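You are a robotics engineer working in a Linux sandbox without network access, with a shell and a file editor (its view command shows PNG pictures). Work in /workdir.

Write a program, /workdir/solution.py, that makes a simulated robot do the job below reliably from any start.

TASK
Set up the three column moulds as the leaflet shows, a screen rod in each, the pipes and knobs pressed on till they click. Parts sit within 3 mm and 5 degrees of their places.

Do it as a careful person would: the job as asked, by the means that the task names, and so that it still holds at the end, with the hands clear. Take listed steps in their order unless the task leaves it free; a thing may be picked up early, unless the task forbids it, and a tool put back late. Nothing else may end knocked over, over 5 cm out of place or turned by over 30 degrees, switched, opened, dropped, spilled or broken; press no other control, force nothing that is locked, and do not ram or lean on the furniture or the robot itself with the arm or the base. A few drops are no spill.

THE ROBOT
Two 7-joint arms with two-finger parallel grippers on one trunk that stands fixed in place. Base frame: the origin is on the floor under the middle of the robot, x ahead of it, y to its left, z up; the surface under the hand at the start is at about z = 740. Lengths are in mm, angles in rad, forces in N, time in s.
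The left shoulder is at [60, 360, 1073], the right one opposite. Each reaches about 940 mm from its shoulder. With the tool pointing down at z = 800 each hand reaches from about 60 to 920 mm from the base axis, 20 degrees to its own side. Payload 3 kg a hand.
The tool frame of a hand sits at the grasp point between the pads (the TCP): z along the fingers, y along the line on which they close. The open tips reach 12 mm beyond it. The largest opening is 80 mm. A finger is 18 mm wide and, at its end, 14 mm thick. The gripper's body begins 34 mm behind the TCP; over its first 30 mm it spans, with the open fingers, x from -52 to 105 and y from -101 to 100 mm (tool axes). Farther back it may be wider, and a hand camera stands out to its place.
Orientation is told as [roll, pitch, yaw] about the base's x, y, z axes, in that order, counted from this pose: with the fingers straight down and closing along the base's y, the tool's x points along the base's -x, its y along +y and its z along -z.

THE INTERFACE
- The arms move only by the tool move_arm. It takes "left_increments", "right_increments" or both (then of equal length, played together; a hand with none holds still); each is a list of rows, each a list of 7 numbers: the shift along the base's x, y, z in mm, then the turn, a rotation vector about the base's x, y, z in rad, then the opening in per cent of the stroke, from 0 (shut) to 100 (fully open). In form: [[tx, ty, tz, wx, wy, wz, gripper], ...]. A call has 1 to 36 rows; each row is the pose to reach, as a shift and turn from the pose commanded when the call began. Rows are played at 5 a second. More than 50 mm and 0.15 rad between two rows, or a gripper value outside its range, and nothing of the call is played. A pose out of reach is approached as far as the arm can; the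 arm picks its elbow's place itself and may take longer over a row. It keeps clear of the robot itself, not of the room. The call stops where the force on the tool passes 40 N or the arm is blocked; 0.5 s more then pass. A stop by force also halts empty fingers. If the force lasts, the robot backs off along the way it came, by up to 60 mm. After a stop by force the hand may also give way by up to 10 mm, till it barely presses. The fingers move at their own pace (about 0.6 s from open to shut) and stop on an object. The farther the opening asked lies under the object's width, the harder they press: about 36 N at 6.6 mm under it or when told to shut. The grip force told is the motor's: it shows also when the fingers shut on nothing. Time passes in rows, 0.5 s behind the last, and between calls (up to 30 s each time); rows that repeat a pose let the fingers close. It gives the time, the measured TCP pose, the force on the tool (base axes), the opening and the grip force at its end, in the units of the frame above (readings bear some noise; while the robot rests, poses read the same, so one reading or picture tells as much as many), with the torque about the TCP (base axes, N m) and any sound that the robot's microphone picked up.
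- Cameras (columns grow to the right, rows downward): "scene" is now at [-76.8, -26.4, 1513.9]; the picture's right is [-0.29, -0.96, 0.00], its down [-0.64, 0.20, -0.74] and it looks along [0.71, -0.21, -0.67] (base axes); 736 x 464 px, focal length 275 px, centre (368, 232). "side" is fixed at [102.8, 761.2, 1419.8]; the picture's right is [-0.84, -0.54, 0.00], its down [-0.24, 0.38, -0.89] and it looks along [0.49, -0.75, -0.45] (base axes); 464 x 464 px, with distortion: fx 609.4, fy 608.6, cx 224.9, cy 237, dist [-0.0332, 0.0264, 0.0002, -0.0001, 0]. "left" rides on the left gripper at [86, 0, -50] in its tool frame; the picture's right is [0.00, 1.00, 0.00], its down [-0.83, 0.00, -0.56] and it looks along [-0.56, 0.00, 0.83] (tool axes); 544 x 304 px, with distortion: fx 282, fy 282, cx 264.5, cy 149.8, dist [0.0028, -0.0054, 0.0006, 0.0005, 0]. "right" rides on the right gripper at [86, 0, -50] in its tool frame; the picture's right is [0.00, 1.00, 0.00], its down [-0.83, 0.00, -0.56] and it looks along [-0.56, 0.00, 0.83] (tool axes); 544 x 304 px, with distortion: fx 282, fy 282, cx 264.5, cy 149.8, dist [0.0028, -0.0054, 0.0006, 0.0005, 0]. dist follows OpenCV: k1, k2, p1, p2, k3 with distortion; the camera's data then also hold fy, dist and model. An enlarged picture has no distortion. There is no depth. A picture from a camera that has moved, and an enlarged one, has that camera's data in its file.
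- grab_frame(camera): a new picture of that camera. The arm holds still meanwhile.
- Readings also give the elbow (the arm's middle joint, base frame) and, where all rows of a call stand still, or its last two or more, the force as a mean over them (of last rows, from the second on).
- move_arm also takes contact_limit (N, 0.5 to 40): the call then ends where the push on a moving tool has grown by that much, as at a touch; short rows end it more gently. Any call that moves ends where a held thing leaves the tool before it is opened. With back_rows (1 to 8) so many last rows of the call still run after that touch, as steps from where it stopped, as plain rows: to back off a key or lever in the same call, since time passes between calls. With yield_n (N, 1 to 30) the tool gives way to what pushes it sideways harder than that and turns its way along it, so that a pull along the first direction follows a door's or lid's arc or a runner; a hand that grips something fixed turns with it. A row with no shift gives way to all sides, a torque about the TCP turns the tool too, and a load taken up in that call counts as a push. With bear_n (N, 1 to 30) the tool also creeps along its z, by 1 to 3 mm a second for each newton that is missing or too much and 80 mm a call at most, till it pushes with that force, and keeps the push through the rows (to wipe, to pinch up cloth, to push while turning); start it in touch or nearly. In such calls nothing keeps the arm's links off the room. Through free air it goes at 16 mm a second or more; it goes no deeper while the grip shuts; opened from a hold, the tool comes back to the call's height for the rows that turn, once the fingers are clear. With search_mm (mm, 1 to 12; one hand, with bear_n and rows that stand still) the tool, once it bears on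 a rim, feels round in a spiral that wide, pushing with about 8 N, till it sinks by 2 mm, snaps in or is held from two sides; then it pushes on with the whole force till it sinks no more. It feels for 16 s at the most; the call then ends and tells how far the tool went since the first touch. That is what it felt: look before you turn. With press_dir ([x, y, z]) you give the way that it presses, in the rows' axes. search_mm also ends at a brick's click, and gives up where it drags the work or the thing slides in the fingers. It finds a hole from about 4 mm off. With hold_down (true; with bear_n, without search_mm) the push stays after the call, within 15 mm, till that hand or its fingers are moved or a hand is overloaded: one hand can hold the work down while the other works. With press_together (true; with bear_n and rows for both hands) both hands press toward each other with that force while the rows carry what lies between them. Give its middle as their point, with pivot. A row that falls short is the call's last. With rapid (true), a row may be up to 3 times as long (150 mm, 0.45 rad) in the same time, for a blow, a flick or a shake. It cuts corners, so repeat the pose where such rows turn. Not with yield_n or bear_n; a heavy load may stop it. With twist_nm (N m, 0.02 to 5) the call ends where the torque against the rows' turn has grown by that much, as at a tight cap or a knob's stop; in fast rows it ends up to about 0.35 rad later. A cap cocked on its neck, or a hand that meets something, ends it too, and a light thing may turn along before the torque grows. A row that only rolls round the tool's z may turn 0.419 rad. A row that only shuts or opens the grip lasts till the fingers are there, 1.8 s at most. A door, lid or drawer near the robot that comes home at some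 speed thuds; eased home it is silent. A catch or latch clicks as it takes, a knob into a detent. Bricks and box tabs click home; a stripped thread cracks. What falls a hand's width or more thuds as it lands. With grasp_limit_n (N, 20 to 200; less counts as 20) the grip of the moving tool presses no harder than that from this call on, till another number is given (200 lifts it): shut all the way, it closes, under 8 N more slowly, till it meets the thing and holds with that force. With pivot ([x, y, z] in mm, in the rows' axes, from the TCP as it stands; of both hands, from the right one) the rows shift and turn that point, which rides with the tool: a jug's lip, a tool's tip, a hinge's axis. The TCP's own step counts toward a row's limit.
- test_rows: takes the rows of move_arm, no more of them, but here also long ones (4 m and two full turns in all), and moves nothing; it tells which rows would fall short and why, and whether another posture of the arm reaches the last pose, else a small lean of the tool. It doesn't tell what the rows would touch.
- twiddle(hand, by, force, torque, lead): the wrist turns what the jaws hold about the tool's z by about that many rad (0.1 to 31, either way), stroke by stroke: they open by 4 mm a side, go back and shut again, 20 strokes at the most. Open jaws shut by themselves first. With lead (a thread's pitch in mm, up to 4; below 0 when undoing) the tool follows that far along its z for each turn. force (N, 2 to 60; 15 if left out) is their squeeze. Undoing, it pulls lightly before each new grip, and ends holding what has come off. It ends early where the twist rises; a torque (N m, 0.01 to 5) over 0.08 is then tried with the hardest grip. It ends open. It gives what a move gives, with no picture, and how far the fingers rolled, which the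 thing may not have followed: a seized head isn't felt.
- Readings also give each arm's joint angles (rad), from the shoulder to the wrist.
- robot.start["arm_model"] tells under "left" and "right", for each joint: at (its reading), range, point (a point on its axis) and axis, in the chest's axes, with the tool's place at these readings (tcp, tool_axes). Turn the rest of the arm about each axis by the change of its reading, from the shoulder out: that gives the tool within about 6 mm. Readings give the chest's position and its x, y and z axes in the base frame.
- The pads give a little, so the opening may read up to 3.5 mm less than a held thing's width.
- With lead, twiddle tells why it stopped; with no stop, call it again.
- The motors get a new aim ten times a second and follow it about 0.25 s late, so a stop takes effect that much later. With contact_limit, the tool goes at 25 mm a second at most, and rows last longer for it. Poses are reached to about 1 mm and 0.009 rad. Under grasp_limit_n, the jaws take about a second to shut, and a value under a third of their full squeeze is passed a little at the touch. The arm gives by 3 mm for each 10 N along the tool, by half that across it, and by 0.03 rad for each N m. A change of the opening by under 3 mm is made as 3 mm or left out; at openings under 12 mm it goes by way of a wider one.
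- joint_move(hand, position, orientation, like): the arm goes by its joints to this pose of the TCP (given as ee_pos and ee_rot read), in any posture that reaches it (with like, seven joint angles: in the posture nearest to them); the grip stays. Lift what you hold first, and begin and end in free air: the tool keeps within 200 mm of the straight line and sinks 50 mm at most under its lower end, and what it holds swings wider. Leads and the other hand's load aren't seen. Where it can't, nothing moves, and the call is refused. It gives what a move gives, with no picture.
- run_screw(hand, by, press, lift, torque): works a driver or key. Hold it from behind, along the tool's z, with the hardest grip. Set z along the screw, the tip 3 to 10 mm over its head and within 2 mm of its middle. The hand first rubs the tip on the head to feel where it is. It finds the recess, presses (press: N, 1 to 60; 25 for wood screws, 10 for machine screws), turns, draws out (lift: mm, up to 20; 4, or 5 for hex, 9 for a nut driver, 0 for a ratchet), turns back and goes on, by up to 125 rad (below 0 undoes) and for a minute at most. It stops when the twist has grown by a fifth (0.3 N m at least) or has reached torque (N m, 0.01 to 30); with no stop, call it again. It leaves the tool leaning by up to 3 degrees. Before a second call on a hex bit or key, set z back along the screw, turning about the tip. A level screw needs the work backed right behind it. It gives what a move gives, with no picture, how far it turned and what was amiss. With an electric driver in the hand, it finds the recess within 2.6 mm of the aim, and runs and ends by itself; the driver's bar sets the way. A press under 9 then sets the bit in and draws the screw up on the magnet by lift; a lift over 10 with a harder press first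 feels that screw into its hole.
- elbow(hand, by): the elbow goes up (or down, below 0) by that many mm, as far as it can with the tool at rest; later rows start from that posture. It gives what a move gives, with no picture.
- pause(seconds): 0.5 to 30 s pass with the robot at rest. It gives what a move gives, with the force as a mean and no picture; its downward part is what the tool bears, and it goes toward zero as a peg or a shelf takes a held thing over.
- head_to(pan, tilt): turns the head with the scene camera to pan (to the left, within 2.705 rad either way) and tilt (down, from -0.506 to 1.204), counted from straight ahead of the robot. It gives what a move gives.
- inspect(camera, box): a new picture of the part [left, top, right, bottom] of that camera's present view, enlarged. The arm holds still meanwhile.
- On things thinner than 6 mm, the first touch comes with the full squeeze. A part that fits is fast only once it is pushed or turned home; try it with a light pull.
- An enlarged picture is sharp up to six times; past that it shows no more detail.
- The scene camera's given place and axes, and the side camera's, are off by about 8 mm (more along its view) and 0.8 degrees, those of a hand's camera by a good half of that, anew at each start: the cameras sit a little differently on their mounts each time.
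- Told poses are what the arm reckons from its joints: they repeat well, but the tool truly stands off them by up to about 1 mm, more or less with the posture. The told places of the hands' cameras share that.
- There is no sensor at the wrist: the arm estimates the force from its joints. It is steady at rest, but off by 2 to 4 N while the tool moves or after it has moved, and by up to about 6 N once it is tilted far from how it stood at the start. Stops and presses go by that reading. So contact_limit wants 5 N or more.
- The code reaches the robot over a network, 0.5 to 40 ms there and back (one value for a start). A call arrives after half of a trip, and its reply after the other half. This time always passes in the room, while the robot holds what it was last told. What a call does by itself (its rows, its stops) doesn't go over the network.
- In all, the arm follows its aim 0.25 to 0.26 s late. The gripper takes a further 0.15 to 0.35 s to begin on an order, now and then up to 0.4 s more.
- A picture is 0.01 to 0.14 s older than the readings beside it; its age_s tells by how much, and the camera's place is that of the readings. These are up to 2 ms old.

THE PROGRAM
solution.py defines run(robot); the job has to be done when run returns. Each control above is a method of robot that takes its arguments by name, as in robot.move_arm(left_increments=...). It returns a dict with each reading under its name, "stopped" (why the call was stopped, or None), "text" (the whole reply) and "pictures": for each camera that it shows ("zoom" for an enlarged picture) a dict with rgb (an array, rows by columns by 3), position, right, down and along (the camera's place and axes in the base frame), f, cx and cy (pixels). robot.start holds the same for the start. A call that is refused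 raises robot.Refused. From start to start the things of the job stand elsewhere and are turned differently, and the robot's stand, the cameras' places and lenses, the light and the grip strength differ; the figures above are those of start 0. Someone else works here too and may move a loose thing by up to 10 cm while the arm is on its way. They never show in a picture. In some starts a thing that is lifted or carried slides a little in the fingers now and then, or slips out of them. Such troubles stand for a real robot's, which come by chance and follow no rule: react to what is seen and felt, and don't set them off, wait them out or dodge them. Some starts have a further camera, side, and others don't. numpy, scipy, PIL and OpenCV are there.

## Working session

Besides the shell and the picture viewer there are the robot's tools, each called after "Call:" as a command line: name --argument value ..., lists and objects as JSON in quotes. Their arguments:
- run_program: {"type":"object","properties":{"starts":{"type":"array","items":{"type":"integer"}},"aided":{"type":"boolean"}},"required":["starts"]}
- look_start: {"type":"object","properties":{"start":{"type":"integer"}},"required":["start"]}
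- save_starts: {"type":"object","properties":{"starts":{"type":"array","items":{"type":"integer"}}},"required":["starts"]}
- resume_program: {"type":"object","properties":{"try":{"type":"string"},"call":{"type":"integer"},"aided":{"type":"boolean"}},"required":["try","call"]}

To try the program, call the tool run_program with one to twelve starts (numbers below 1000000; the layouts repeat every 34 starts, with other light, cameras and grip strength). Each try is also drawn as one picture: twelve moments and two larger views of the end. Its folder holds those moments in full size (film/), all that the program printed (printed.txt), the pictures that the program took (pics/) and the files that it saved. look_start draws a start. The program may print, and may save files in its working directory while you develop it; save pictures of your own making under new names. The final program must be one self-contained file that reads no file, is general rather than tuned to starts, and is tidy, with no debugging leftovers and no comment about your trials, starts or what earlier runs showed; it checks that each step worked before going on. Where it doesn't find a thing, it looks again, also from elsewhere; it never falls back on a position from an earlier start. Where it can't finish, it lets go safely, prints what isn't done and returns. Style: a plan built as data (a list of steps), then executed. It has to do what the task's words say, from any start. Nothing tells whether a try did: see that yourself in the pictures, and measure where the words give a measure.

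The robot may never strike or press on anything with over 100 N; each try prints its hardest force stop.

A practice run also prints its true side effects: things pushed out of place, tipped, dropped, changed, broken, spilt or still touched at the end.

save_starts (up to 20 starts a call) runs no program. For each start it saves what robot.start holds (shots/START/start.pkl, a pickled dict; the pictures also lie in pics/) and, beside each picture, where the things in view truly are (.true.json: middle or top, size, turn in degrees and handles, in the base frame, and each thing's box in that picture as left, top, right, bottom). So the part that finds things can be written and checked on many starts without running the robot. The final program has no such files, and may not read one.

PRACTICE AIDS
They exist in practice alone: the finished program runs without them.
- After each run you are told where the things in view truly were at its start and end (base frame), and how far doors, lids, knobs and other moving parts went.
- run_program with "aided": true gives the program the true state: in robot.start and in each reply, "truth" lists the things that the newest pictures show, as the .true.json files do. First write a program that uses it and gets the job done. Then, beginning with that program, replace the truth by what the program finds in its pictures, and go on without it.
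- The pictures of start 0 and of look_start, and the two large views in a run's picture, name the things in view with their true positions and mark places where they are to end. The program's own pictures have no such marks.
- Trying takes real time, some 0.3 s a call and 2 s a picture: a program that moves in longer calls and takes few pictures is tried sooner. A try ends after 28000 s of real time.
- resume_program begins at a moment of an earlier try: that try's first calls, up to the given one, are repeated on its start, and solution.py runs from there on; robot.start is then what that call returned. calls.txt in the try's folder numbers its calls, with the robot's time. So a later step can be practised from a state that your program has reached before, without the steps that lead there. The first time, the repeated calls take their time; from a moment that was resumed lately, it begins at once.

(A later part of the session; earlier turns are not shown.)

```bash
cd /workdir && wc -l src/*.py && cat src/a_shapes.py src/b_vision.py
```

```text
  223 src/a_shapes.py
  335 src/b_vision.py
  169 src/c_bench.py
  307 src/d_arm.py
  256 src/e_plan.py
  376 src/f_job.py
 1666 total
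"""Sets up the three column moulds: bungs, pipes, yoke, screen rods, lids and knobs.

Lengths are in mm and poses are 4 x 4 matrices in the robot's base frame. The parts are found
by fitting their outlines to pictures from the hand cameras, which are first calibrated on the
fixed base plate. Each part is looked at again between the fingers and over its place.
"""
from collections import Counter, namedtuple
from contextlib import suppress
from itertools import islice, product, takewhile

import cv2
import numpy as np
from numpy.linalg import inv, norm
from scipy import ndimage
from scipy.spatial import ConvexHull, cKDTree
from scipy.spatial.transform import Rotation

BENCH = 740.0


# ---------------------------------------------------------------- geometry

def shift(x=0.0, y=0.0, z=0.0):
    pose = np.eye(4)
    pose[:3, 3] = x, y, z
    return pose


def spin(x=0.0, y=0.0, z=0.0):
    pose = np.eye(4)
    pose[:3, :3] = Rotation.from_rotvec([x, y, z]).as_matrix()
    return pose


def turn_of(pose):
    return Rotation.from_matrix(pose[:3, :3]).as_rotvec()


def place_of(pose):
    return pose[:3, 3].copy()


def distance(first, second):
    return norm(first[:2, 3] - second[:2, 3])


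def tilt_of(pose):
    return np.arccos(np.clip(pose[2, 2], -1, 1))


def heading_of(pose):
    return np.arctan2(-pose[0, 1], pose[1, 1])


def apply(pose, points):
    return np.asarray(points) @ pose[:3, :3].T + pose[:3, 3]


def ramp(value, low, high):
    return np.clip((value - low) / (high - low), 0, 1)


def wrap(angle, period=2 * np.pi):
    return (angle + period / 2) % period - period / 2


DOWN = np.diag([-1.0, 1.0, -1.0, 1.0])


def tool_pose(x, y, z, yaw=0.0, lean=0.0):
    """The tool pointing down, leant about the line on which the fingers close."""
    return shift(x, y, z) @ spin(z=yaw) @ spin(y=lean) @ DOWN


def circle(radius, z, x=0.0, y=0.0):
    angle = np.linspace(0, 2 * np.pi, 64, endpoint=False)
    return np.c_[x + radius * np.cos(angle), y + radius * np.sin(angle), np.full(64, float(z))]


def lathe(profile, x=0.0, y=0.0):
    return np.vstack([circle(radius, z, x, y) for radius, z in profile])


def cuboid(xs, ys, zs):
    return np.array(list(product(xs, ys, zs)), float)


def skin(corners, step=5.0):
    """Points spread over the surface of a convex piece."""
    planes = np.unique(ConvexHull(corners).equations.round(3), axis=0)
    axes = [np.linspace(a, b, int((b - a) / step) + 2)
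            for a, b in zip(corners.min(0), corners.max(0))]
    grid = cuboid(*axes)
    heights = grid @ planes[:, :3].T + planes[:, 3]
    height = heights.max(1)
    onto = grid - height[:, None] * planes[heights.argmax(1), :3]
    return onto[abs(height) < step / 2]


def resample(loop, step):
    closed = np.vstack([loop, loop[:1]])
    along = np.r_[0, np.cumsum(norm(np.diff(closed, axis=0), axis=1))]
    marks = np.linspace(0, along[-1], max(12, int(along[-1] / step)), endpoint=False)
    return np.column_stack([np.interp(marks, along, column) for column in closed.T])


# ---------------------------------------------------------------- the parts

# Colours, told by log red/green (a), log blue/green (b) and log brightness (v), all counted
# from the colour of the bench.
TINTS = {
    "orange": lambda a, b, v: ramp(a, 0.35, 0.6) * ramp(b, -0.1, -0.3),
    "ochre": lambda a, b, v: ramp(a, 0.15, 0.3) * ramp(a, 0.7, 0.55) * ramp(b, -0.25, -0.45),
    "pink": lambda a, b, v: ramp(a, 0.2, 0.45) * ramp(b, -0.15, 0.0),
    "blue": lambda a, b, v: ramp(b - a, 0.15, 1.0) - 0.4 * ramp(b - a, 0.1, -0.3),
    "green": lambda a, b, v: ramp(a + b, -0.15, -0.35) * ramp(a, 0.02, -0.08),
    "black": lambda a, b, v: ramp(v, -0.1, -1.8),
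    "pale": lambda a, b, v: ramp(a - b, 0.07, 0.17) * ramp(a - b, 0.65, 0.45)
    * ramp(a, 0.0, 0.05) * ramp(v, -0.25, 0.45),
    "bright": lambda a, b, v: 2.5 * v,
}

# A way to hold a part: the width between the pads, the gap left on each side before closing,
# the least height of the finger tips above the part's foot, the place along the part, the turn
# of the hand, how far the fingers stay short of the middle, and whether the part can be set in
# its place when held so.
Hold = namedtuple("Hold", "width gap low y yaw short final", defaults=(0.0, 0.0, 0.0, True))
ROUND = tuple(np.radians(np.arange(0, 360, 7.5)))


class Shape:
    """A part as convex pieces, with bores through it and rims that show on its faces.

    When it has fallen over it comes to rest in one of its `lies` (degrees from upright), and is
    taken by one of its `waists`. Let go within `sway` degrees of upright, it rights itself.
    """

    def __init__(self, name, tint, pieces, level, metal=(), bores=(), rims=(), holds=(),
                 turns=ROUND, lies=(), waists=(), sway=0):
        self.name, self.tint, self.level, self.body, self.metal = name, tint, level, pieces, metal
        self.pieces = [(piece, tint) for piece in pieces] + [(piece, None) for piece in metal]
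        self.bores, self.rims, self.holds, self.turns = bores, rims, holds, turns
        self.lies, self.waists, self.sway = np.radians(lies), waists, np.radians(sway)
        self.round = turns is ROUND
        self.corners = np.vstack([*pieces, *metal])
        self.cloud = np.vstack([skin(piece) for piece, _ in self.pieces])
        self.height = self.corners[:, 2].max()

    def lie(self, tilt):
        """The pose in which the part touches the ground at a tilt, its middle over the origin."""
        pose = spin(y=tilt) @ shift(z=-self.height / 2)
        return shift(z=-apply(pose, self.corners)[:, 2].min()) @ pose


def bore(radius, low, high, y=0.0):
    return circle(radius, low, y=y), circle(radius, high, y=y)


# A rim is a circle, the side of it that is brighter (1 inside, -1 outside), and the way it faces.
PITCH, POST, PLATE = 80.0, 128.0, 18.0
SOCKETS = (PITCH, 0.0, -PITCH)
BASE = Shape(
    "base", "green", [cuboid((-37.85, 37.85), (-144.8, 144.8), (0.6, PLATE))], PLATE,
    metal=[lathe(profile, y=y) for y in (POST, -POST)
           for profile in ([(8, PLATE), (8, 90)], [(4, 90), (4, 104), (2, 107.2)])],
    rims=[(circle(15.5, PLATE, y=y), -1, 1) for y in SOCKETS]
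    + [(circle(3.75, PLATE + 1.7, x, y), 1, 1) for x in (28, -28) for y in (135, -135)],
    turns=(0, np.pi))
BUNG = Shape(
    "bung", "orange",
    [lathe([(13, 0), (15, 2), (15, 10)]), lathe([(27, 10), (28, 11), (28, 21), (27, 22)]),
     lathe([(22, 22), (22, 30), (19.5, 34)])], 19,
    holds=[Hold(44, 9, 24), Hold(56, 9, 13), Hold(44, 9, 24, short=2, final=False),
           Hold(56, 9, 10, short=8, final=False)],
    lies=(36, 90, 123, 180), waists=[Hold(56, 9, 6)], sway=50)
PIPE = Shape(
    "pipe", "pale", [lathe([(24.7, 0), (25, 0.3), (25, 109.7), (24.7, 110)])], 110,
    bores=[bore(22.3, 0, 110)], rims=[(circle(22.3, 110), -1, 1), (circle(22.3, 0), -1, -1)],
    holds=[Hold(50, 9, 84)], lies=(90,), waists=[Hold(50, 9, 80)], sway=8)
YOKE = Shape(
    "yoke", "ochre",
    [cuboid((-11.8, 11.8), ys, (0, 10))
     for ys in ((-140.7, -108), (-52, -28), (28, 52), (108, 140.7))]
    + [lathe([(32.1, 0), (33, 0.9), (33, 9.1), (32.1, 10)], y=y) for y in SOCKETS], 8,
    bores=[bore(26, 0.9, 9.1, y) for y in SOCKETS] + [bore(5.2, 0, 10, y) for y in (POST, -POST)],
    holds=[Hold(66, 7, 2.5, yaw=np.pi / 2)]
    + [Hold(31, 9, 2.5, PITCH / 2, yaw, final=False) for yaw in (0, np.pi)],
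    turns=(0, np.pi))
ROD = Shape(
    "rod", "pink", [lathe([(21.5, 0), (21.5, 4)])], 3,
    metal=[lathe([(3, 4), (3, 139), (1.5, 142)])], holds=[Hold(6, 12, 106)],
    lies=(97.8,), waists=[Hold(6, 8, low) for low in (68, 35, 95)], sway=6)
LID = Shape(
    "lid", "blue",
    [lathe([(19.8, 0), (21.8, 2.8), (21.8, 8)]), lathe([(27, 8), (28, 9), (28, 19), (27, 20)])], 15,
    rims=[(circle(3.7, 20), -1, 1)], holds=[Hold(56, 9, 11)],
    lies=(90, 180), waists=[Hold(56, 9, 3)], sway=50)
KNOB = Shape(
    "knob", "black",
    [lathe([(11.2, 0), (11.5, 0.5), (11.5, 13), (10.4, 17.5), (7.3, 20.5), (2.6, 22)])], 11,
    holds=[Hold(23, 9, 3)], lies=(90,), waists=[Hold(23, 9, 0)], sway=25)
KIT = {PIPE: 3, ROD: 3, YOKE: 1, BUNG: 3, LID: 3, KNOB: 3}


class Thing:
    def __init__(self, shape, pose):
        self.shape, self.pose = shape, pose
        self.seated = shape is BASE

    def cloud(self):
        return apply(self.pose, self.shape.cloud)

    def middle(self):
        return apply(self.pose, (0, 0, self.shape.height / 2))

    def fallen(self):
        return self.shape.round and tilt_of(self.pose) > 0.45


def finger_boxes(opening):
    return [((-x, x), tuple(sorted((side * opening / 2, side * (opening / 2 + thick)))), zs)
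            for side in (1, -1) for x, thick, zs in ((9, 15, (-6, 12)), (10.5, 28, (-34, -6)))]


# ---------------------------------------------------------------- vision

CELL = 2.0
XS, YS = np.arange(480, 1040, CELL), np.arange(-880, 320, CELL)
CELLS = np.stack(np.meshgrid(XS, YS, [0.0], indexing="ij"), -1)[:, :, 0].astype(np.float32)
Edges = namedtuple("Edges", "points slopes gaps weights clear metal")


class Match(namedtuple("Match", "seen share")):
    """How much of a thing's outline a view can judge, and the share of that which it shows."""

    @property
    def merit(self):
        return self.seen * self.share


def fill(image, outline, value):
    corners = np.int32(np.clip(outline, -2e4, 2e4) * 16)
    cv2.fillConvexPoly(image, corners, value, shift=4)


def hull_of(pixels):
    return cv2.convexHull(np.float32(pixels), returnPoints=False)[:, 0]


def blot(size, hulls, holes):
    """The mask of some convex outlines, less what shows through both ends of each hole."""
    mask = np.zeros(size, np.uint8)
    for hull in hulls:
        fill(mask, hull, 1)
    for ends in holes:
        first, second = (blot(size, [end], ()) for end in ends)
        mask[cv2.erode(first & second, np.ones((2, 2))) > 0] = 0
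    return mask


def sample(image, pixels):
    pixels = np.float32(np.clip(pixels, -1e4, 1e4))
    return cv2.remap(image, pixels[..., 0], pixels[..., 1], cv2.INTER_LINEAR,
                     borderMode=cv2.BORDER_REPLICATE)


class Camera:
    """What is learnt about a hand's camera: how it is off its told pose, and the bench's colour."""

    def __init__(self):
        self.error = np.eye(4)
        self.bench = None


class View:
    """A picture with the pose of the camera and of the fingers that show in it."""

    def __init__(self, camera, picture, tool, opening):
        self.camera, self.tool = camera, tool
        self.f = picture["f"]
        self.centre = np.array([picture["cx"], picture["cy"]]) - 0.5
        rgb = np.ascontiguousarray(picture["rgb"])
        if picture.get("dist") is not None:
            lens = np.array([[self.f, 0, self.centre[0]], [0, self.f, self.centre[1]], [0, 0, 1]])
            maps = cv2.initUndistortRectifyMap(lens, np.array(picture["dist"], float), None, lens,
                                               rgb.shape[1::-1], cv2.CV_32FC2)[0]
            rgb = sample(rgb, maps)
        self.rgb, self.size = np.float32(rgb), rgb.shape[:2]
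        axes = np.column_stack([picture[name] for name in ("right", "down", "along")])
        self.told = shift(*picture["position"]) @ spin(*turn_of(axes))
        self.fingers = [apply(tool, cuboid(*(np.add(span, (-1.5, 1.5)) for span in box)))
                        for box in finger_boxes(opening)]
        if camera.bench is None:
            camera.bench = self.bench_colour()
        self.bench = camera.bench
        a, b, v = self.colours(cv2.blur(self.rgb, (3, 3))[::3, ::3])
        bare = np.hypot(a, b) < 0.06
        if bare.mean() > 0.05:
            self.bench = camera.bench * np.exp(np.clip(np.median(v[bare]), -0.4, 0.5))

    def pose(self):
        return self.told @ self.camera.error

    def project(self, points):
        """The pixels at which points show; those behind the camera land far outside."""
        local = apply(inv(self.pose()), points)
        return self.centre + self.f * local[..., :2] / np.maximum(local[..., 2:], 2.0)

    def ground(self, pixels, height):
        """The points at a height that show at some pixels."""
        pose, flat = self.pose(), (pixels - self.centre) / self.f
        rays = flat @ pose[:3, :2].T + pose[:3, 2]
        return pose[:3, 3] + rays * (height - pose[2, 3]) / np.minimum(rays[..., 2:], -0.01)

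    def grain(self, thing):
        """The size of a pixel at a thing."""
        return norm(place_of(thing.pose) - place_of(self.pose())) / self.f

    def inside(self, pixels, margin=0):
        return ((pixels > margin) & (pixels < np.array(self.size[::-1]) - 1 - margin)).all(-1)

    def bench_colour(self):
        pixels = self.project(CELLS[40:180:3, ::3] + (0, 0, BENCH))
        colours = sample(cv2.blur(self.rgb, (3, 3)), pixels)[self.inside(pixels)]
        logs = np.log(colours + 6)
        hues = logs[:, ::2] - logs[:, 1:2]
        crowd = cKDTree(hues).query_ball_point(hues, 0.04, return_length=True)
        return np.median(colours[norm(hues - hues[crowd.argmax()], axis=1) < 0.06], axis=0)

    def colours(self, rgb):
        red, green, blue = np.moveaxis(np.log((rgb + 6) / (self.bench + 6)), -1, 0)
        return red - green, blue - green, (red + green + blue) / 3

    def mask(self, thing, pieces):
        corners = [self.project(apply(thing.pose, piece)) for piece in pieces]
        holes = [[self.project(apply(thing.pose, end)) for end in ends]
                 for ends in thing.shape.bores]
        return blot(self.size, [pixels[hull_of(pixels)] for pixels in corners], holes)

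    def cover(self, things):
        """For each pixel, the top height of the tallest piece or finger that shows in it."""
        tops = np.zeros(self.size, np.float32)
        for thing in things:
            if not self.inside(self.project(thing.cloud()[::7]), -30).any():
                continue
            pieces = [piece for piece, _ in thing.shape.pieces]
            for group in [pieces] if thing.shape.bores else [[piece] for piece in pieces]:
                top = apply(thing.pose, np.vstack(group))[:, 2].max()
                np.maximum(tops, self.mask(thing, group) * np.float32(top), out=tops)
        for finger in self.fingers:
            pixels = self.project(finger)
            fill(tops, pixels[hull_of(pixels)], 1e4)
        return cv2.dilate(tops, np.ones((5, 5)))

    def outline(self, thing):
        """Yields the tint, points, pixels and outward normals of a thing's edges in this view."""
        shape, eye = thing.shape, place_of(self.pose())
        loops = []
        for piece, tint in shape.pieces:
            points = apply(thing.pose, piece)
            loops.append((points[hull_of(self.project(points))], 1, tint))
        loops += [(apply(thing.pose, end), -1, shape.tint) for ends in shape.bores for end in ends]
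        for rim, side, facing in shape.rims:
            points = apply(thing.pose, rim)
            if facing * (eye - points[0]) @ thing.pose[:3, 2] > 0:
                loops.append((points, side, "bright"))
        own = self.mask(thing, [piece for piece, _ in shape.pieces])
        step = np.clip(5 * self.grain(thing), 0.6, 1.5) * (1 if shape.round else 1.6)
        groups = {}
        for loop, side, tint in loops:
            points = resample(loop, step)
            pixels = self.project(points)
            ahead = np.roll(pixels, -1, 0) - np.roll(pixels, 1, 0)
            normals = ahead[:, ::-1] * (1, -1) / (norm(ahead, axis=1)[:, None] + 1e-9)
            normals *= side * np.sign(((pixels - pixels.mean(0)) * normals).sum())
            free = sample(own, (pixels + 2 * normals)[None])[0] == 0
            groups.setdefault(tint, []).append(
                np.c_[points, pixels, normals][free | (tint == "bright")])
        for tint, parts in groups.items():
            table = np.vstack(parts)
            if len(table):
                yield tint, table[:, :3], table[:, 3:5], table[:, 5:]

    def edges(self, thing, window, cover):
        """Looks for the thing's edges within a window (mm) of where its pose puts them."""
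        to_camera, found, total = inv(self.pose()), [], 0
        for tint, points, pixels, normals in self.outline(thing):
            total += len(points) * (tint is not None)
            keep = self.inside(pixels, 4) & (sample(cover, pixels[None])[0] < points[:, 2] + 3)
            if not keep.any():
                continue
            points, pixels, normals = points[keep], pixels[keep], normals[keep]
            local = apply(to_camera, points)
            grain = local[:, 2] / self.f
            gaps, weights, clear = self.search(pixels, normals, window / np.median(grain), tint)
            slopes = np.c_[normals, -(normals * local[:, :2]).sum(1) / local[:, 2]]
            metal = np.full(len(points), tint is None)
            found.append((points, slopes, gaps * grain, weights, clear, metal))
        if not found:
            return None, 0.0
        edges = Edges(*(np.concatenate(column) for column in zip(*found)))
        return edges, edges.clear.sum() / max(total, 1)

    def search(self, pixels, normals, window, tint):
        """The offset of the best edge along each normal, its weight, and whether it tells."""
        window = max(window, 1.5)
        steps = np.arange(-window - 4, window + 4.1, 0.5)
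        lines = pixels[:, None] + steps[:, None] * normals[:, None]
        across = (normals[:, ::-1] * (1, -1))[:, None]
        profile = sum(sample(self.rgb, lines + k * across) for k in (-1, 0, 1)) / 3
        rise = 2 * norm(ndimage.gaussian_filter1d(profile, 1.6, axis=1, order=1), axis=2)
        contrast, clear = np.ones_like(rise), np.zeros(len(pixels), bool)
        if tint:
            level = ndimage.uniform_filter1d(TINTS[tint](*self.colours(profile)), 3, axis=1)
            contrast = np.clip(np.roll(level, 5, 1) - np.roll(level, -5, 1), 0, 1)
            middle = len(steps) // 2
            clear = (level[:, middle + 5:].min(1) < 0.5) | (tint == "bright")
        before, after = np.roll(rise, 1, 1), np.roll(rise, -1, 1)
        peak = (rise >= before) & (rise > after) & (abs(steps) <= window + 1)
        merit = peak * np.sqrt(rise) * (contrast + 0.05) * np.exp(-0.5 * (steps / window) ** 2)
        best = np.arange(len(pixels)), merit.argmax(1)
        bend = np.minimum(before[best] - 2 * rise[best] + after[best], -1e-6)
        gaps = steps[best[1]] + np.clip(0.25 * (before[best] - after[best]) / bend, -0.5, 0.5)
        weights = peak[best] * ramp(rise[best], 1.0, 5.0) * ramp(contrast[best], 0.02, 0.3)
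        return gaps, weights, clear | (weights > 0.5) & (tint is not None)

    def match(self, thing, others, metal=False):
        """How well a thing's coloured pieces, or else its metal ones, show where it is put."""
        near = max(0.7, 1.1 * self.grain(thing))
        cover = self.cover([other for other in others if other is not thing])
        edges, seen = self.edges(thing, near, cover)
        judged = [] if edges is None else edges.metal if metal else edges.clear
        if np.sum(judged) < 12:
            return Match(0.0, 0.0)
        shows = (abs(edges.gaps) < near) & (edges.weights > 0.3)
        return Match(1.0 if metal else seen, shows[judged].mean())

    def unknown(self, tint, known):
        """How far each pixel has a tint, where no known thing accounts for it."""
        return np.clip(2 * TINTS[tint](*self.colours(self.rgb)), 0, 1) * (self.cover(known) == 0)

    def from_above(self, image, height):
        """An image of this view laid onto the grid of cells at a height, and where it is valid."""
        pixels = self.project(CELLS + np.float32((0, 0, height)))
        return sample(np.float32(image), pixels), self.inside(pixels)


def fit(views, things, others, spread, windows, frame=None, camera_spread=(0,) * 6):
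    """Moves things, and the camera if it is given a spread, till the outlines lie on the edges.

    A spread tells how far each of three shifts and three turns is expected to be off, along the
    base's axes at the thing's foot unless a frame is given.
    """
    camera, error = views[0].camera, views[0].camera.error
    starts = [thing.pose for thing in things]
    frames = [shift(*place_of(pose)) if frame is None else frame for pose in starts]
    scale = np.r_[camera_spread, np.tile(spread, len(things))]
    covers = {(view, thing): view.cover([other for other in others if other is not thing])
              for view in views for thing in things}
    state = np.zeros(len(scale))
    for window in windows:
        rows, gaps, weights = [], [], []
        for (view, thing), cover in covers.items():
            edges, _ = view.edges(thing, window, cover)
            if edges is None:
                continue
            k = things.index(thing)
            own = edges.slopes @ view.pose()[:3, :3].T @ frames[k][:3, :3]
            block = np.zeros((len(own), len(scale)))
            block[:, :3] = -edges.slopes
            block[:, 3:6] = -np.cross(apply(inv(view.pose()), edges.points), edges.slopes)
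            block[:, 6 * k + 6:6 * k + 9] = own
            block[:, 6 * k + 9:6 * k + 12] = np.cross(apply(inv(frames[k]), edges.points), own)
            rows.append(block * scale)
            gaps.append(edges.gaps)
            weights.append(edges.weights * np.where(edges.metal, 0.3, 1))
        if not rows:
            return
        rows, gaps, weights = np.vstack(rows), np.concatenate(gaps), np.concatenate(weights)
        step = np.zeros(len(scale))
        for slack in (1.0, 0.5, 0.3, 0.3):
            trust = 4 * weights / (1 + ((gaps - rows @ step) / (slack * window)) ** 2)
            trust /= max(1.0, window) ** 2
            step = np.linalg.solve(rows.T * trust @ rows + np.eye(len(scale)),
                                   rows.T * trust @ gaps - state)
        state += step
        moves = [shift(*move[:3]) @ spin(*move[3:]) for move in (state * scale).reshape(-1, 6)]
        camera.error = error @ moves[0]
        for thing, start, axes, move in zip(things, starts, frames, moves[1:]):
            thing.pose = axes @ move @ inv(axes) @ start


def template(shape, pose):
    """A filter that answers to the shape seen from above, with other colours round it."""
    half = int((norm(apply(pose, shape.cloud)[:, :2], axis=1).max() + 12) / CELL)

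    def flat(points):
        return apply(pose, points)[:, 1::-1] / CELL + half

    pieces = [flat(piece) for piece, tint in shape.pieces if tint]
    body = blot((2 * half + 1,) * 2, [piece[hull_of(piece)] for piece in pieces],
                [[flat(end) for end in ends] for ends in shape.bores])
    away = ndimage.distance_transform_edt(body == 0) * CELL
    border = (away > 3) & (away < 11)
    return np.float32(body / body.sum() - border / border.sum())


def candidates(view, shape, known, allowed=True, most=6):
    """Likely poses of a shape standing on the bench, the best first."""
    image, valid = view.from_above(view.unknown(shape.tint, known), BENCH + shape.level)
    image *= valid
    poses = [spin(z=yaw) for yaw in ([0] if shape.round else np.radians(np.arange(-90, 90, 4)))]
    scores = np.array([cv2.filter2D(image, -1, template(shape, pose)) for pose in poses])
    best, found = scores.max(0) * allowed, []
    while len(found) < most and best.max() > 0.15:
        i, j = np.unravel_index(best.argmax(), best.shape)
        found.append(shift(XS[i], YS[j], BENCH) @ poses[scores[:, i, j].argmax()])
        cv2.circle(best, (int(j), int(i)), int((20 if shape.round else 50) / CELL), 0, -1)
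    return found


def centroid(mask):
    moments = cv2.moments(mask, binaryImage=True)
    return np.array([moments["m10"], moments["m01"]]) / moments["m00"]


def explain(view, shape, patch, valid):
    """The poses, standing or fallen, in which a shape covers a patch of the picture best."""
    headings = np.linspace(0, 2 * np.pi, max(24, int(0.6 * np.ptp(shape.corners))), endpoint=False)
    centre, found = centroid(patch), []
    for tilt in (0, *shape.lies):
        rated = []
        for heading in headings[:1 if shape.round and tilt % np.pi == 0 else None]:
            thing = Thing(shape, shift(z=BENCH) @ spin(z=heading) @ shape.lie(tilt))
            middle = apply(thing.pose, np.vstack(shape.body).mean(0))
            target, now = view.ground(centre, middle[2]), middle
            for _ in range(2):
                thing.pose = shift(*target - now) @ thing.pose
                mask = view.mask(thing, shape.body) & valid
                now = view.ground(centroid(mask), middle[2]) if mask.any() else target
            rated.append(((mask & patch).sum() / (mask | patch).sum(), thing.pose))
        rated.sort(key=lambda pair: -pair[0])
        found += rated[:20 if shape.metal else 4]
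    best = max(overlap for overlap, _ in found)
    return [pose for overlap, pose in found if overlap > max(0.45, best - 0.2)]


def guesses(view, shape, known, valid):
    """Poses in which a shape would account for the patches of its colour in a view."""
    valid = np.uint8(valid & (view.cover(known) == 0))
    tinted = cv2.morphologyEx(np.uint8(view.unknown(shape.tint, known) > 0.5), cv2.MORPH_CLOSE,
                              np.ones((3, 3)))
    _, labels, stats, centres = cv2.connectedComponentsWithStats(tinted & valid)
    grains = norm(view.ground(centres, BENCH) - place_of(view.pose()), axis=1) / view.f
    widths = np.sort(np.ptp(np.vstack(shape.body), axis=0))
    sizes = stats[:, cv2.CC_STAT_AREA] * grains ** 2 / (widths[1] * widths[2])
    return [pose for label in np.nonzero((sizes > 0.06) & (sizes < 2))[0] if label
            for pose in explain(view, shape, np.uint8(labels == label), valid)]
```

```bash
cd /workdir && cat src/c_bench.py
```

```text
# ---------------------------------------------------------------- the bench

RESTING, LEANING = (5, 5, 0, 0, 0, 0.08), (5, 5, 8, 0.2, 0.2, 0.1)
CLUTTER_HEIGHT = 72.0
SHEET_SLOPE = 1.8


class Bench:
    """Where the base and the parts are, and what else stands on the bench."""

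    def __init__(self, base):
        self.base, self.things = base, [base]
        self.front, self.back = np.full(len(YS), XS[0]), np.full(len(YS), XS[-1])
        self.clutter = np.zeros((0, 3))

    def loose(self, shape=None):
        return [thing for thing in self.things
                if not thing.seated and shape in (None, thing.shape)]

    def missing(self, shape):
        return KIT[shape] - sum(thing.shape is shape for thing in self.things)

    def cloud(self, without=()):
        return np.vstack([self.clutter]
                         + [thing.cloud() for thing in self.things if thing not in without])

    def holds(self, points, margin=0.0):
        """Whether points lie over the open part of the bench."""
        column = np.clip(np.int32((points[..., 1] - YS[0]) / CELL), 0, len(YS) - 1)
        x = points[..., 0]
        return (x > self.front[column] + margin) & (x < self.back[column] - margin)

    def right_end(self):
        return YS[np.argmax(self.back > XS[0])] - 2 * CELL

    def find_edges(self, views):
        """Finds how far the bare bench reaches to the front and to the back."""
        parts = cKDTree(self.cloud()[:, :2])
        bare = parts.query(CELLS[..., :2], distance_upper_bound=8)[0] < 8
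        for view in views:
            image, valid = view.from_above(self.sort_pixels(view)[0], BENCH)
            bare |= valid & (image > 0.5)
        labels, _ = ndimage.label(ndimage.binary_opening(bare, np.ones((3, 3))))
        bare = labels == np.bincount(labels[labels > 0]).argmax()
        back = ndimage.grey_closing(np.where(bare, XS[:, None], XS[0]).max(0), 45)
        self.back = ndimage.grey_opening(back, 25)
        front = np.where(bare, XS[:, None], XS[-1]).min(0)
        self.front = ndimage.grey_opening(front, 45)

    @staticmethod
    def sort_pixels(view):
        """Masks of bare bench and of brown card, which lies flat."""
        a, b, v = view.colours(cv2.GaussianBlur(view.rgb, (0, 0), 1.2))
        bare = (a - b < 0.07 + 0.3 * np.clip(v, 0, 0.3)) & (a - b > -0.4) & (abs(a + b) < 0.2)
        return bare, (a - b > 0.5) & (v > 0)

    def map_clutter(self, views):
        """Makes a cloud of all that is no part: boxes, card, and the sheets that lean behind."""
        shape = CELLS.shape[:2]
        seen, bare, card = (np.zeros((2, *shape), bool) for _ in range(3))
        for view in views:
            shown = view.cover(self.things) == 0
            layers = np.dstack([shown, *self.sort_pixels(view)])
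            for k, height in enumerate((0, CLUTTER_HEIGHT)):
                image, valid = view.from_above(layers, BENCH + height)
                valid &= image[..., 0] > 0.9
                seen[k] |= valid
                bare[k] |= valid & (image[..., 1] > 0.5)
                card[k] |= valid & (image[..., 2] > 0.5)
        within, patch = self.holds(CELLS, 4), np.ones((9, 9))
        solid = seen & ~bare & ~card
        feet = ndimage.binary_opening(solid[0] & within, patch)
        boxes = ndimage.binary_opening(solid[1], patch) & within
        boxes &= ndimage.maximum_filter(feet, (23, 9), origin=(-9, 0))
        labels, count = ndimage.label(boxes)
        cells = [np.argwhere(labels == label + 1)[:, ::-1] for label in range(count)]
        boxes = blot(shape, [some[hull_of(some)] for some in cells if len(some) > 400], ())
        heights = np.clip((XS[:, None] - self.back) * SHEET_SLOPE, 0, 304)
        heights[:, self.back <= XS[0]] = 304
        heights[:, seen[0].mean(0) < 0.1] = 0
        heights = np.maximum(heights, 2.0 * ndimage.binary_opening(card[0] & ~bare[0], patch))
        heights = np.maximum(heights, CLUTTER_HEIGHT * boxes)
        tops = ndimage.maximum_filter(heights, 3)[::4, ::4, None]
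        lows = ndimage.minimum_filter(tops, 3)
        levels = np.arange(0, 300, 8.0)
        i, j, k = np.nonzero((tops > 0) & (levels <= tops) & (levels > lows - 8))
        self.clutter = np.c_[XS[4 * i], YS[4 * j], BENCH + levels[k]]

    def locate(self, views, thing, instead=None):
        """Fits a thing that rests on the bench to the views, and tells how well it matches."""
        others = [other for other in self.things if other is not instead]
        fit(views, [thing], others, RESTING, (6, 4, 2.5, 1.5, 1))
        return max((view.match(thing, others) for view in views), key=lambda match: match.merit)

    def confirm(self, views, things):
        """Looks for things where they were, and forgets those that are plainly gone."""
        for thing in things:
            near = [view for view in views if view.match(thing, self.things).seen > 0.3]
            if not near:
                continue
            trial = Thing(thing.shape, thing.pose)
            match = self.locate(near, trial, thing)
            if match.share > 0.55:
                thing.pose = trial.pose
            elif match.seen > 0.55 and match.share < 0.4:
                self.things.remove(thing)

    def search(self, views, least=0.35):
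        """Looks for the parts whose places are not known."""
        for shape in filter(self.missing, KIT):
            trials = []
            for view in views:
                for pose in candidates(view, shape, self.things, self.holds(CELLS, -10)):
                    trial = Thing(shape, pose)
                    trials.append((self.locate([view], trial), trial))
            for match, trial in sorted(trials, key=lambda pair: -pair[0].merit):
                if (self.missing(shape) and match.share > 0.72 and match.merit > least
                        and self.has_room(trial)):
                    self.locate(views, trial)
                    self.things.append(trial)

    def guesses(self, view, shape):
        pixels = np.moveaxis(np.indices(view.size)[::-1], 0, -1)
        return guesses(view, shape, self.things, self.holds(view.ground(pixels, BENCH)))

    def suspects(self, view, shape):
        """What may be a missing part, standing or fallen, the likeliest first."""
        poses = candidates(view, shape, self.things, self.holds(CELLS, -10))
        trials = [Thing(shape, pose) for pose in poses + self.guesses(view, shape)]
        rated = [(self.locate([view], trial), trial) for trial in trials]
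        found = []
        for match, trial in sorted(rated, key=lambda pair: -pair[0].merit):
            if (match.share > 0.55 and match.merit > 0.3 and self.has_room(trial)
                    and all(norm(trial.middle() - other.middle()) > 20 + shape.height
                            for other in found)):
                found.append(trial)
        return found

    def rate(self, views, thing):
        """The share of a thing's outline that several views show where it is put."""
        matches = [view.match(thing, self.things, metal) for view in views
                   for metal in {False, bool(thing.shape.metal)}]
        return sum(match.merit for match in matches) / (sum(match.seen for match in matches) + 0.1)

    def identify(self, views, suspect):
        """Tells from close views how a suspect lies, and adds it if it is the part."""
        shape = suspect.shape
        trials = [Thing(shape, pose) for view in views for pose in self.guesses(view, shape)]
        trials = [suspect] + [trial for trial in trials
                              if norm(trial.middle() - suspect.middle()) < 30 + shape.height]
        for spread in (RESTING, LEANING):
            for trial in trials:
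                fit(views, [trial], self.things, spread, (9, 6, 4, 2.5, 1.5, 1, 0.7))
            trials = sorted(trials, key=lambda trial: 0.03 * trial.fallen()
                            - self.rate(views, trial))[:10]
            share = self.rate(views, trials[0])
            if share > 0.8:
                break
        if share > 0.62 and self.has_room(trials[0]):
            self.things.append(trials[0])

    def has_room(self, thing):
        """Whether a thing could be where it seems to be, without sharing space with another."""
        solid = self.cloud()
        gaps = cKDTree(solid[solid[:, 2] > BENCH + 3]).query(thing.cloud())[0]
        over = self.clutter[self.clutter[:, 2] > BENCH + 3, :2] - thing.middle()[:2]
        return (gaps < 3).mean() < 0.06 and not (norm(over, axis=1) < 6).any()
```

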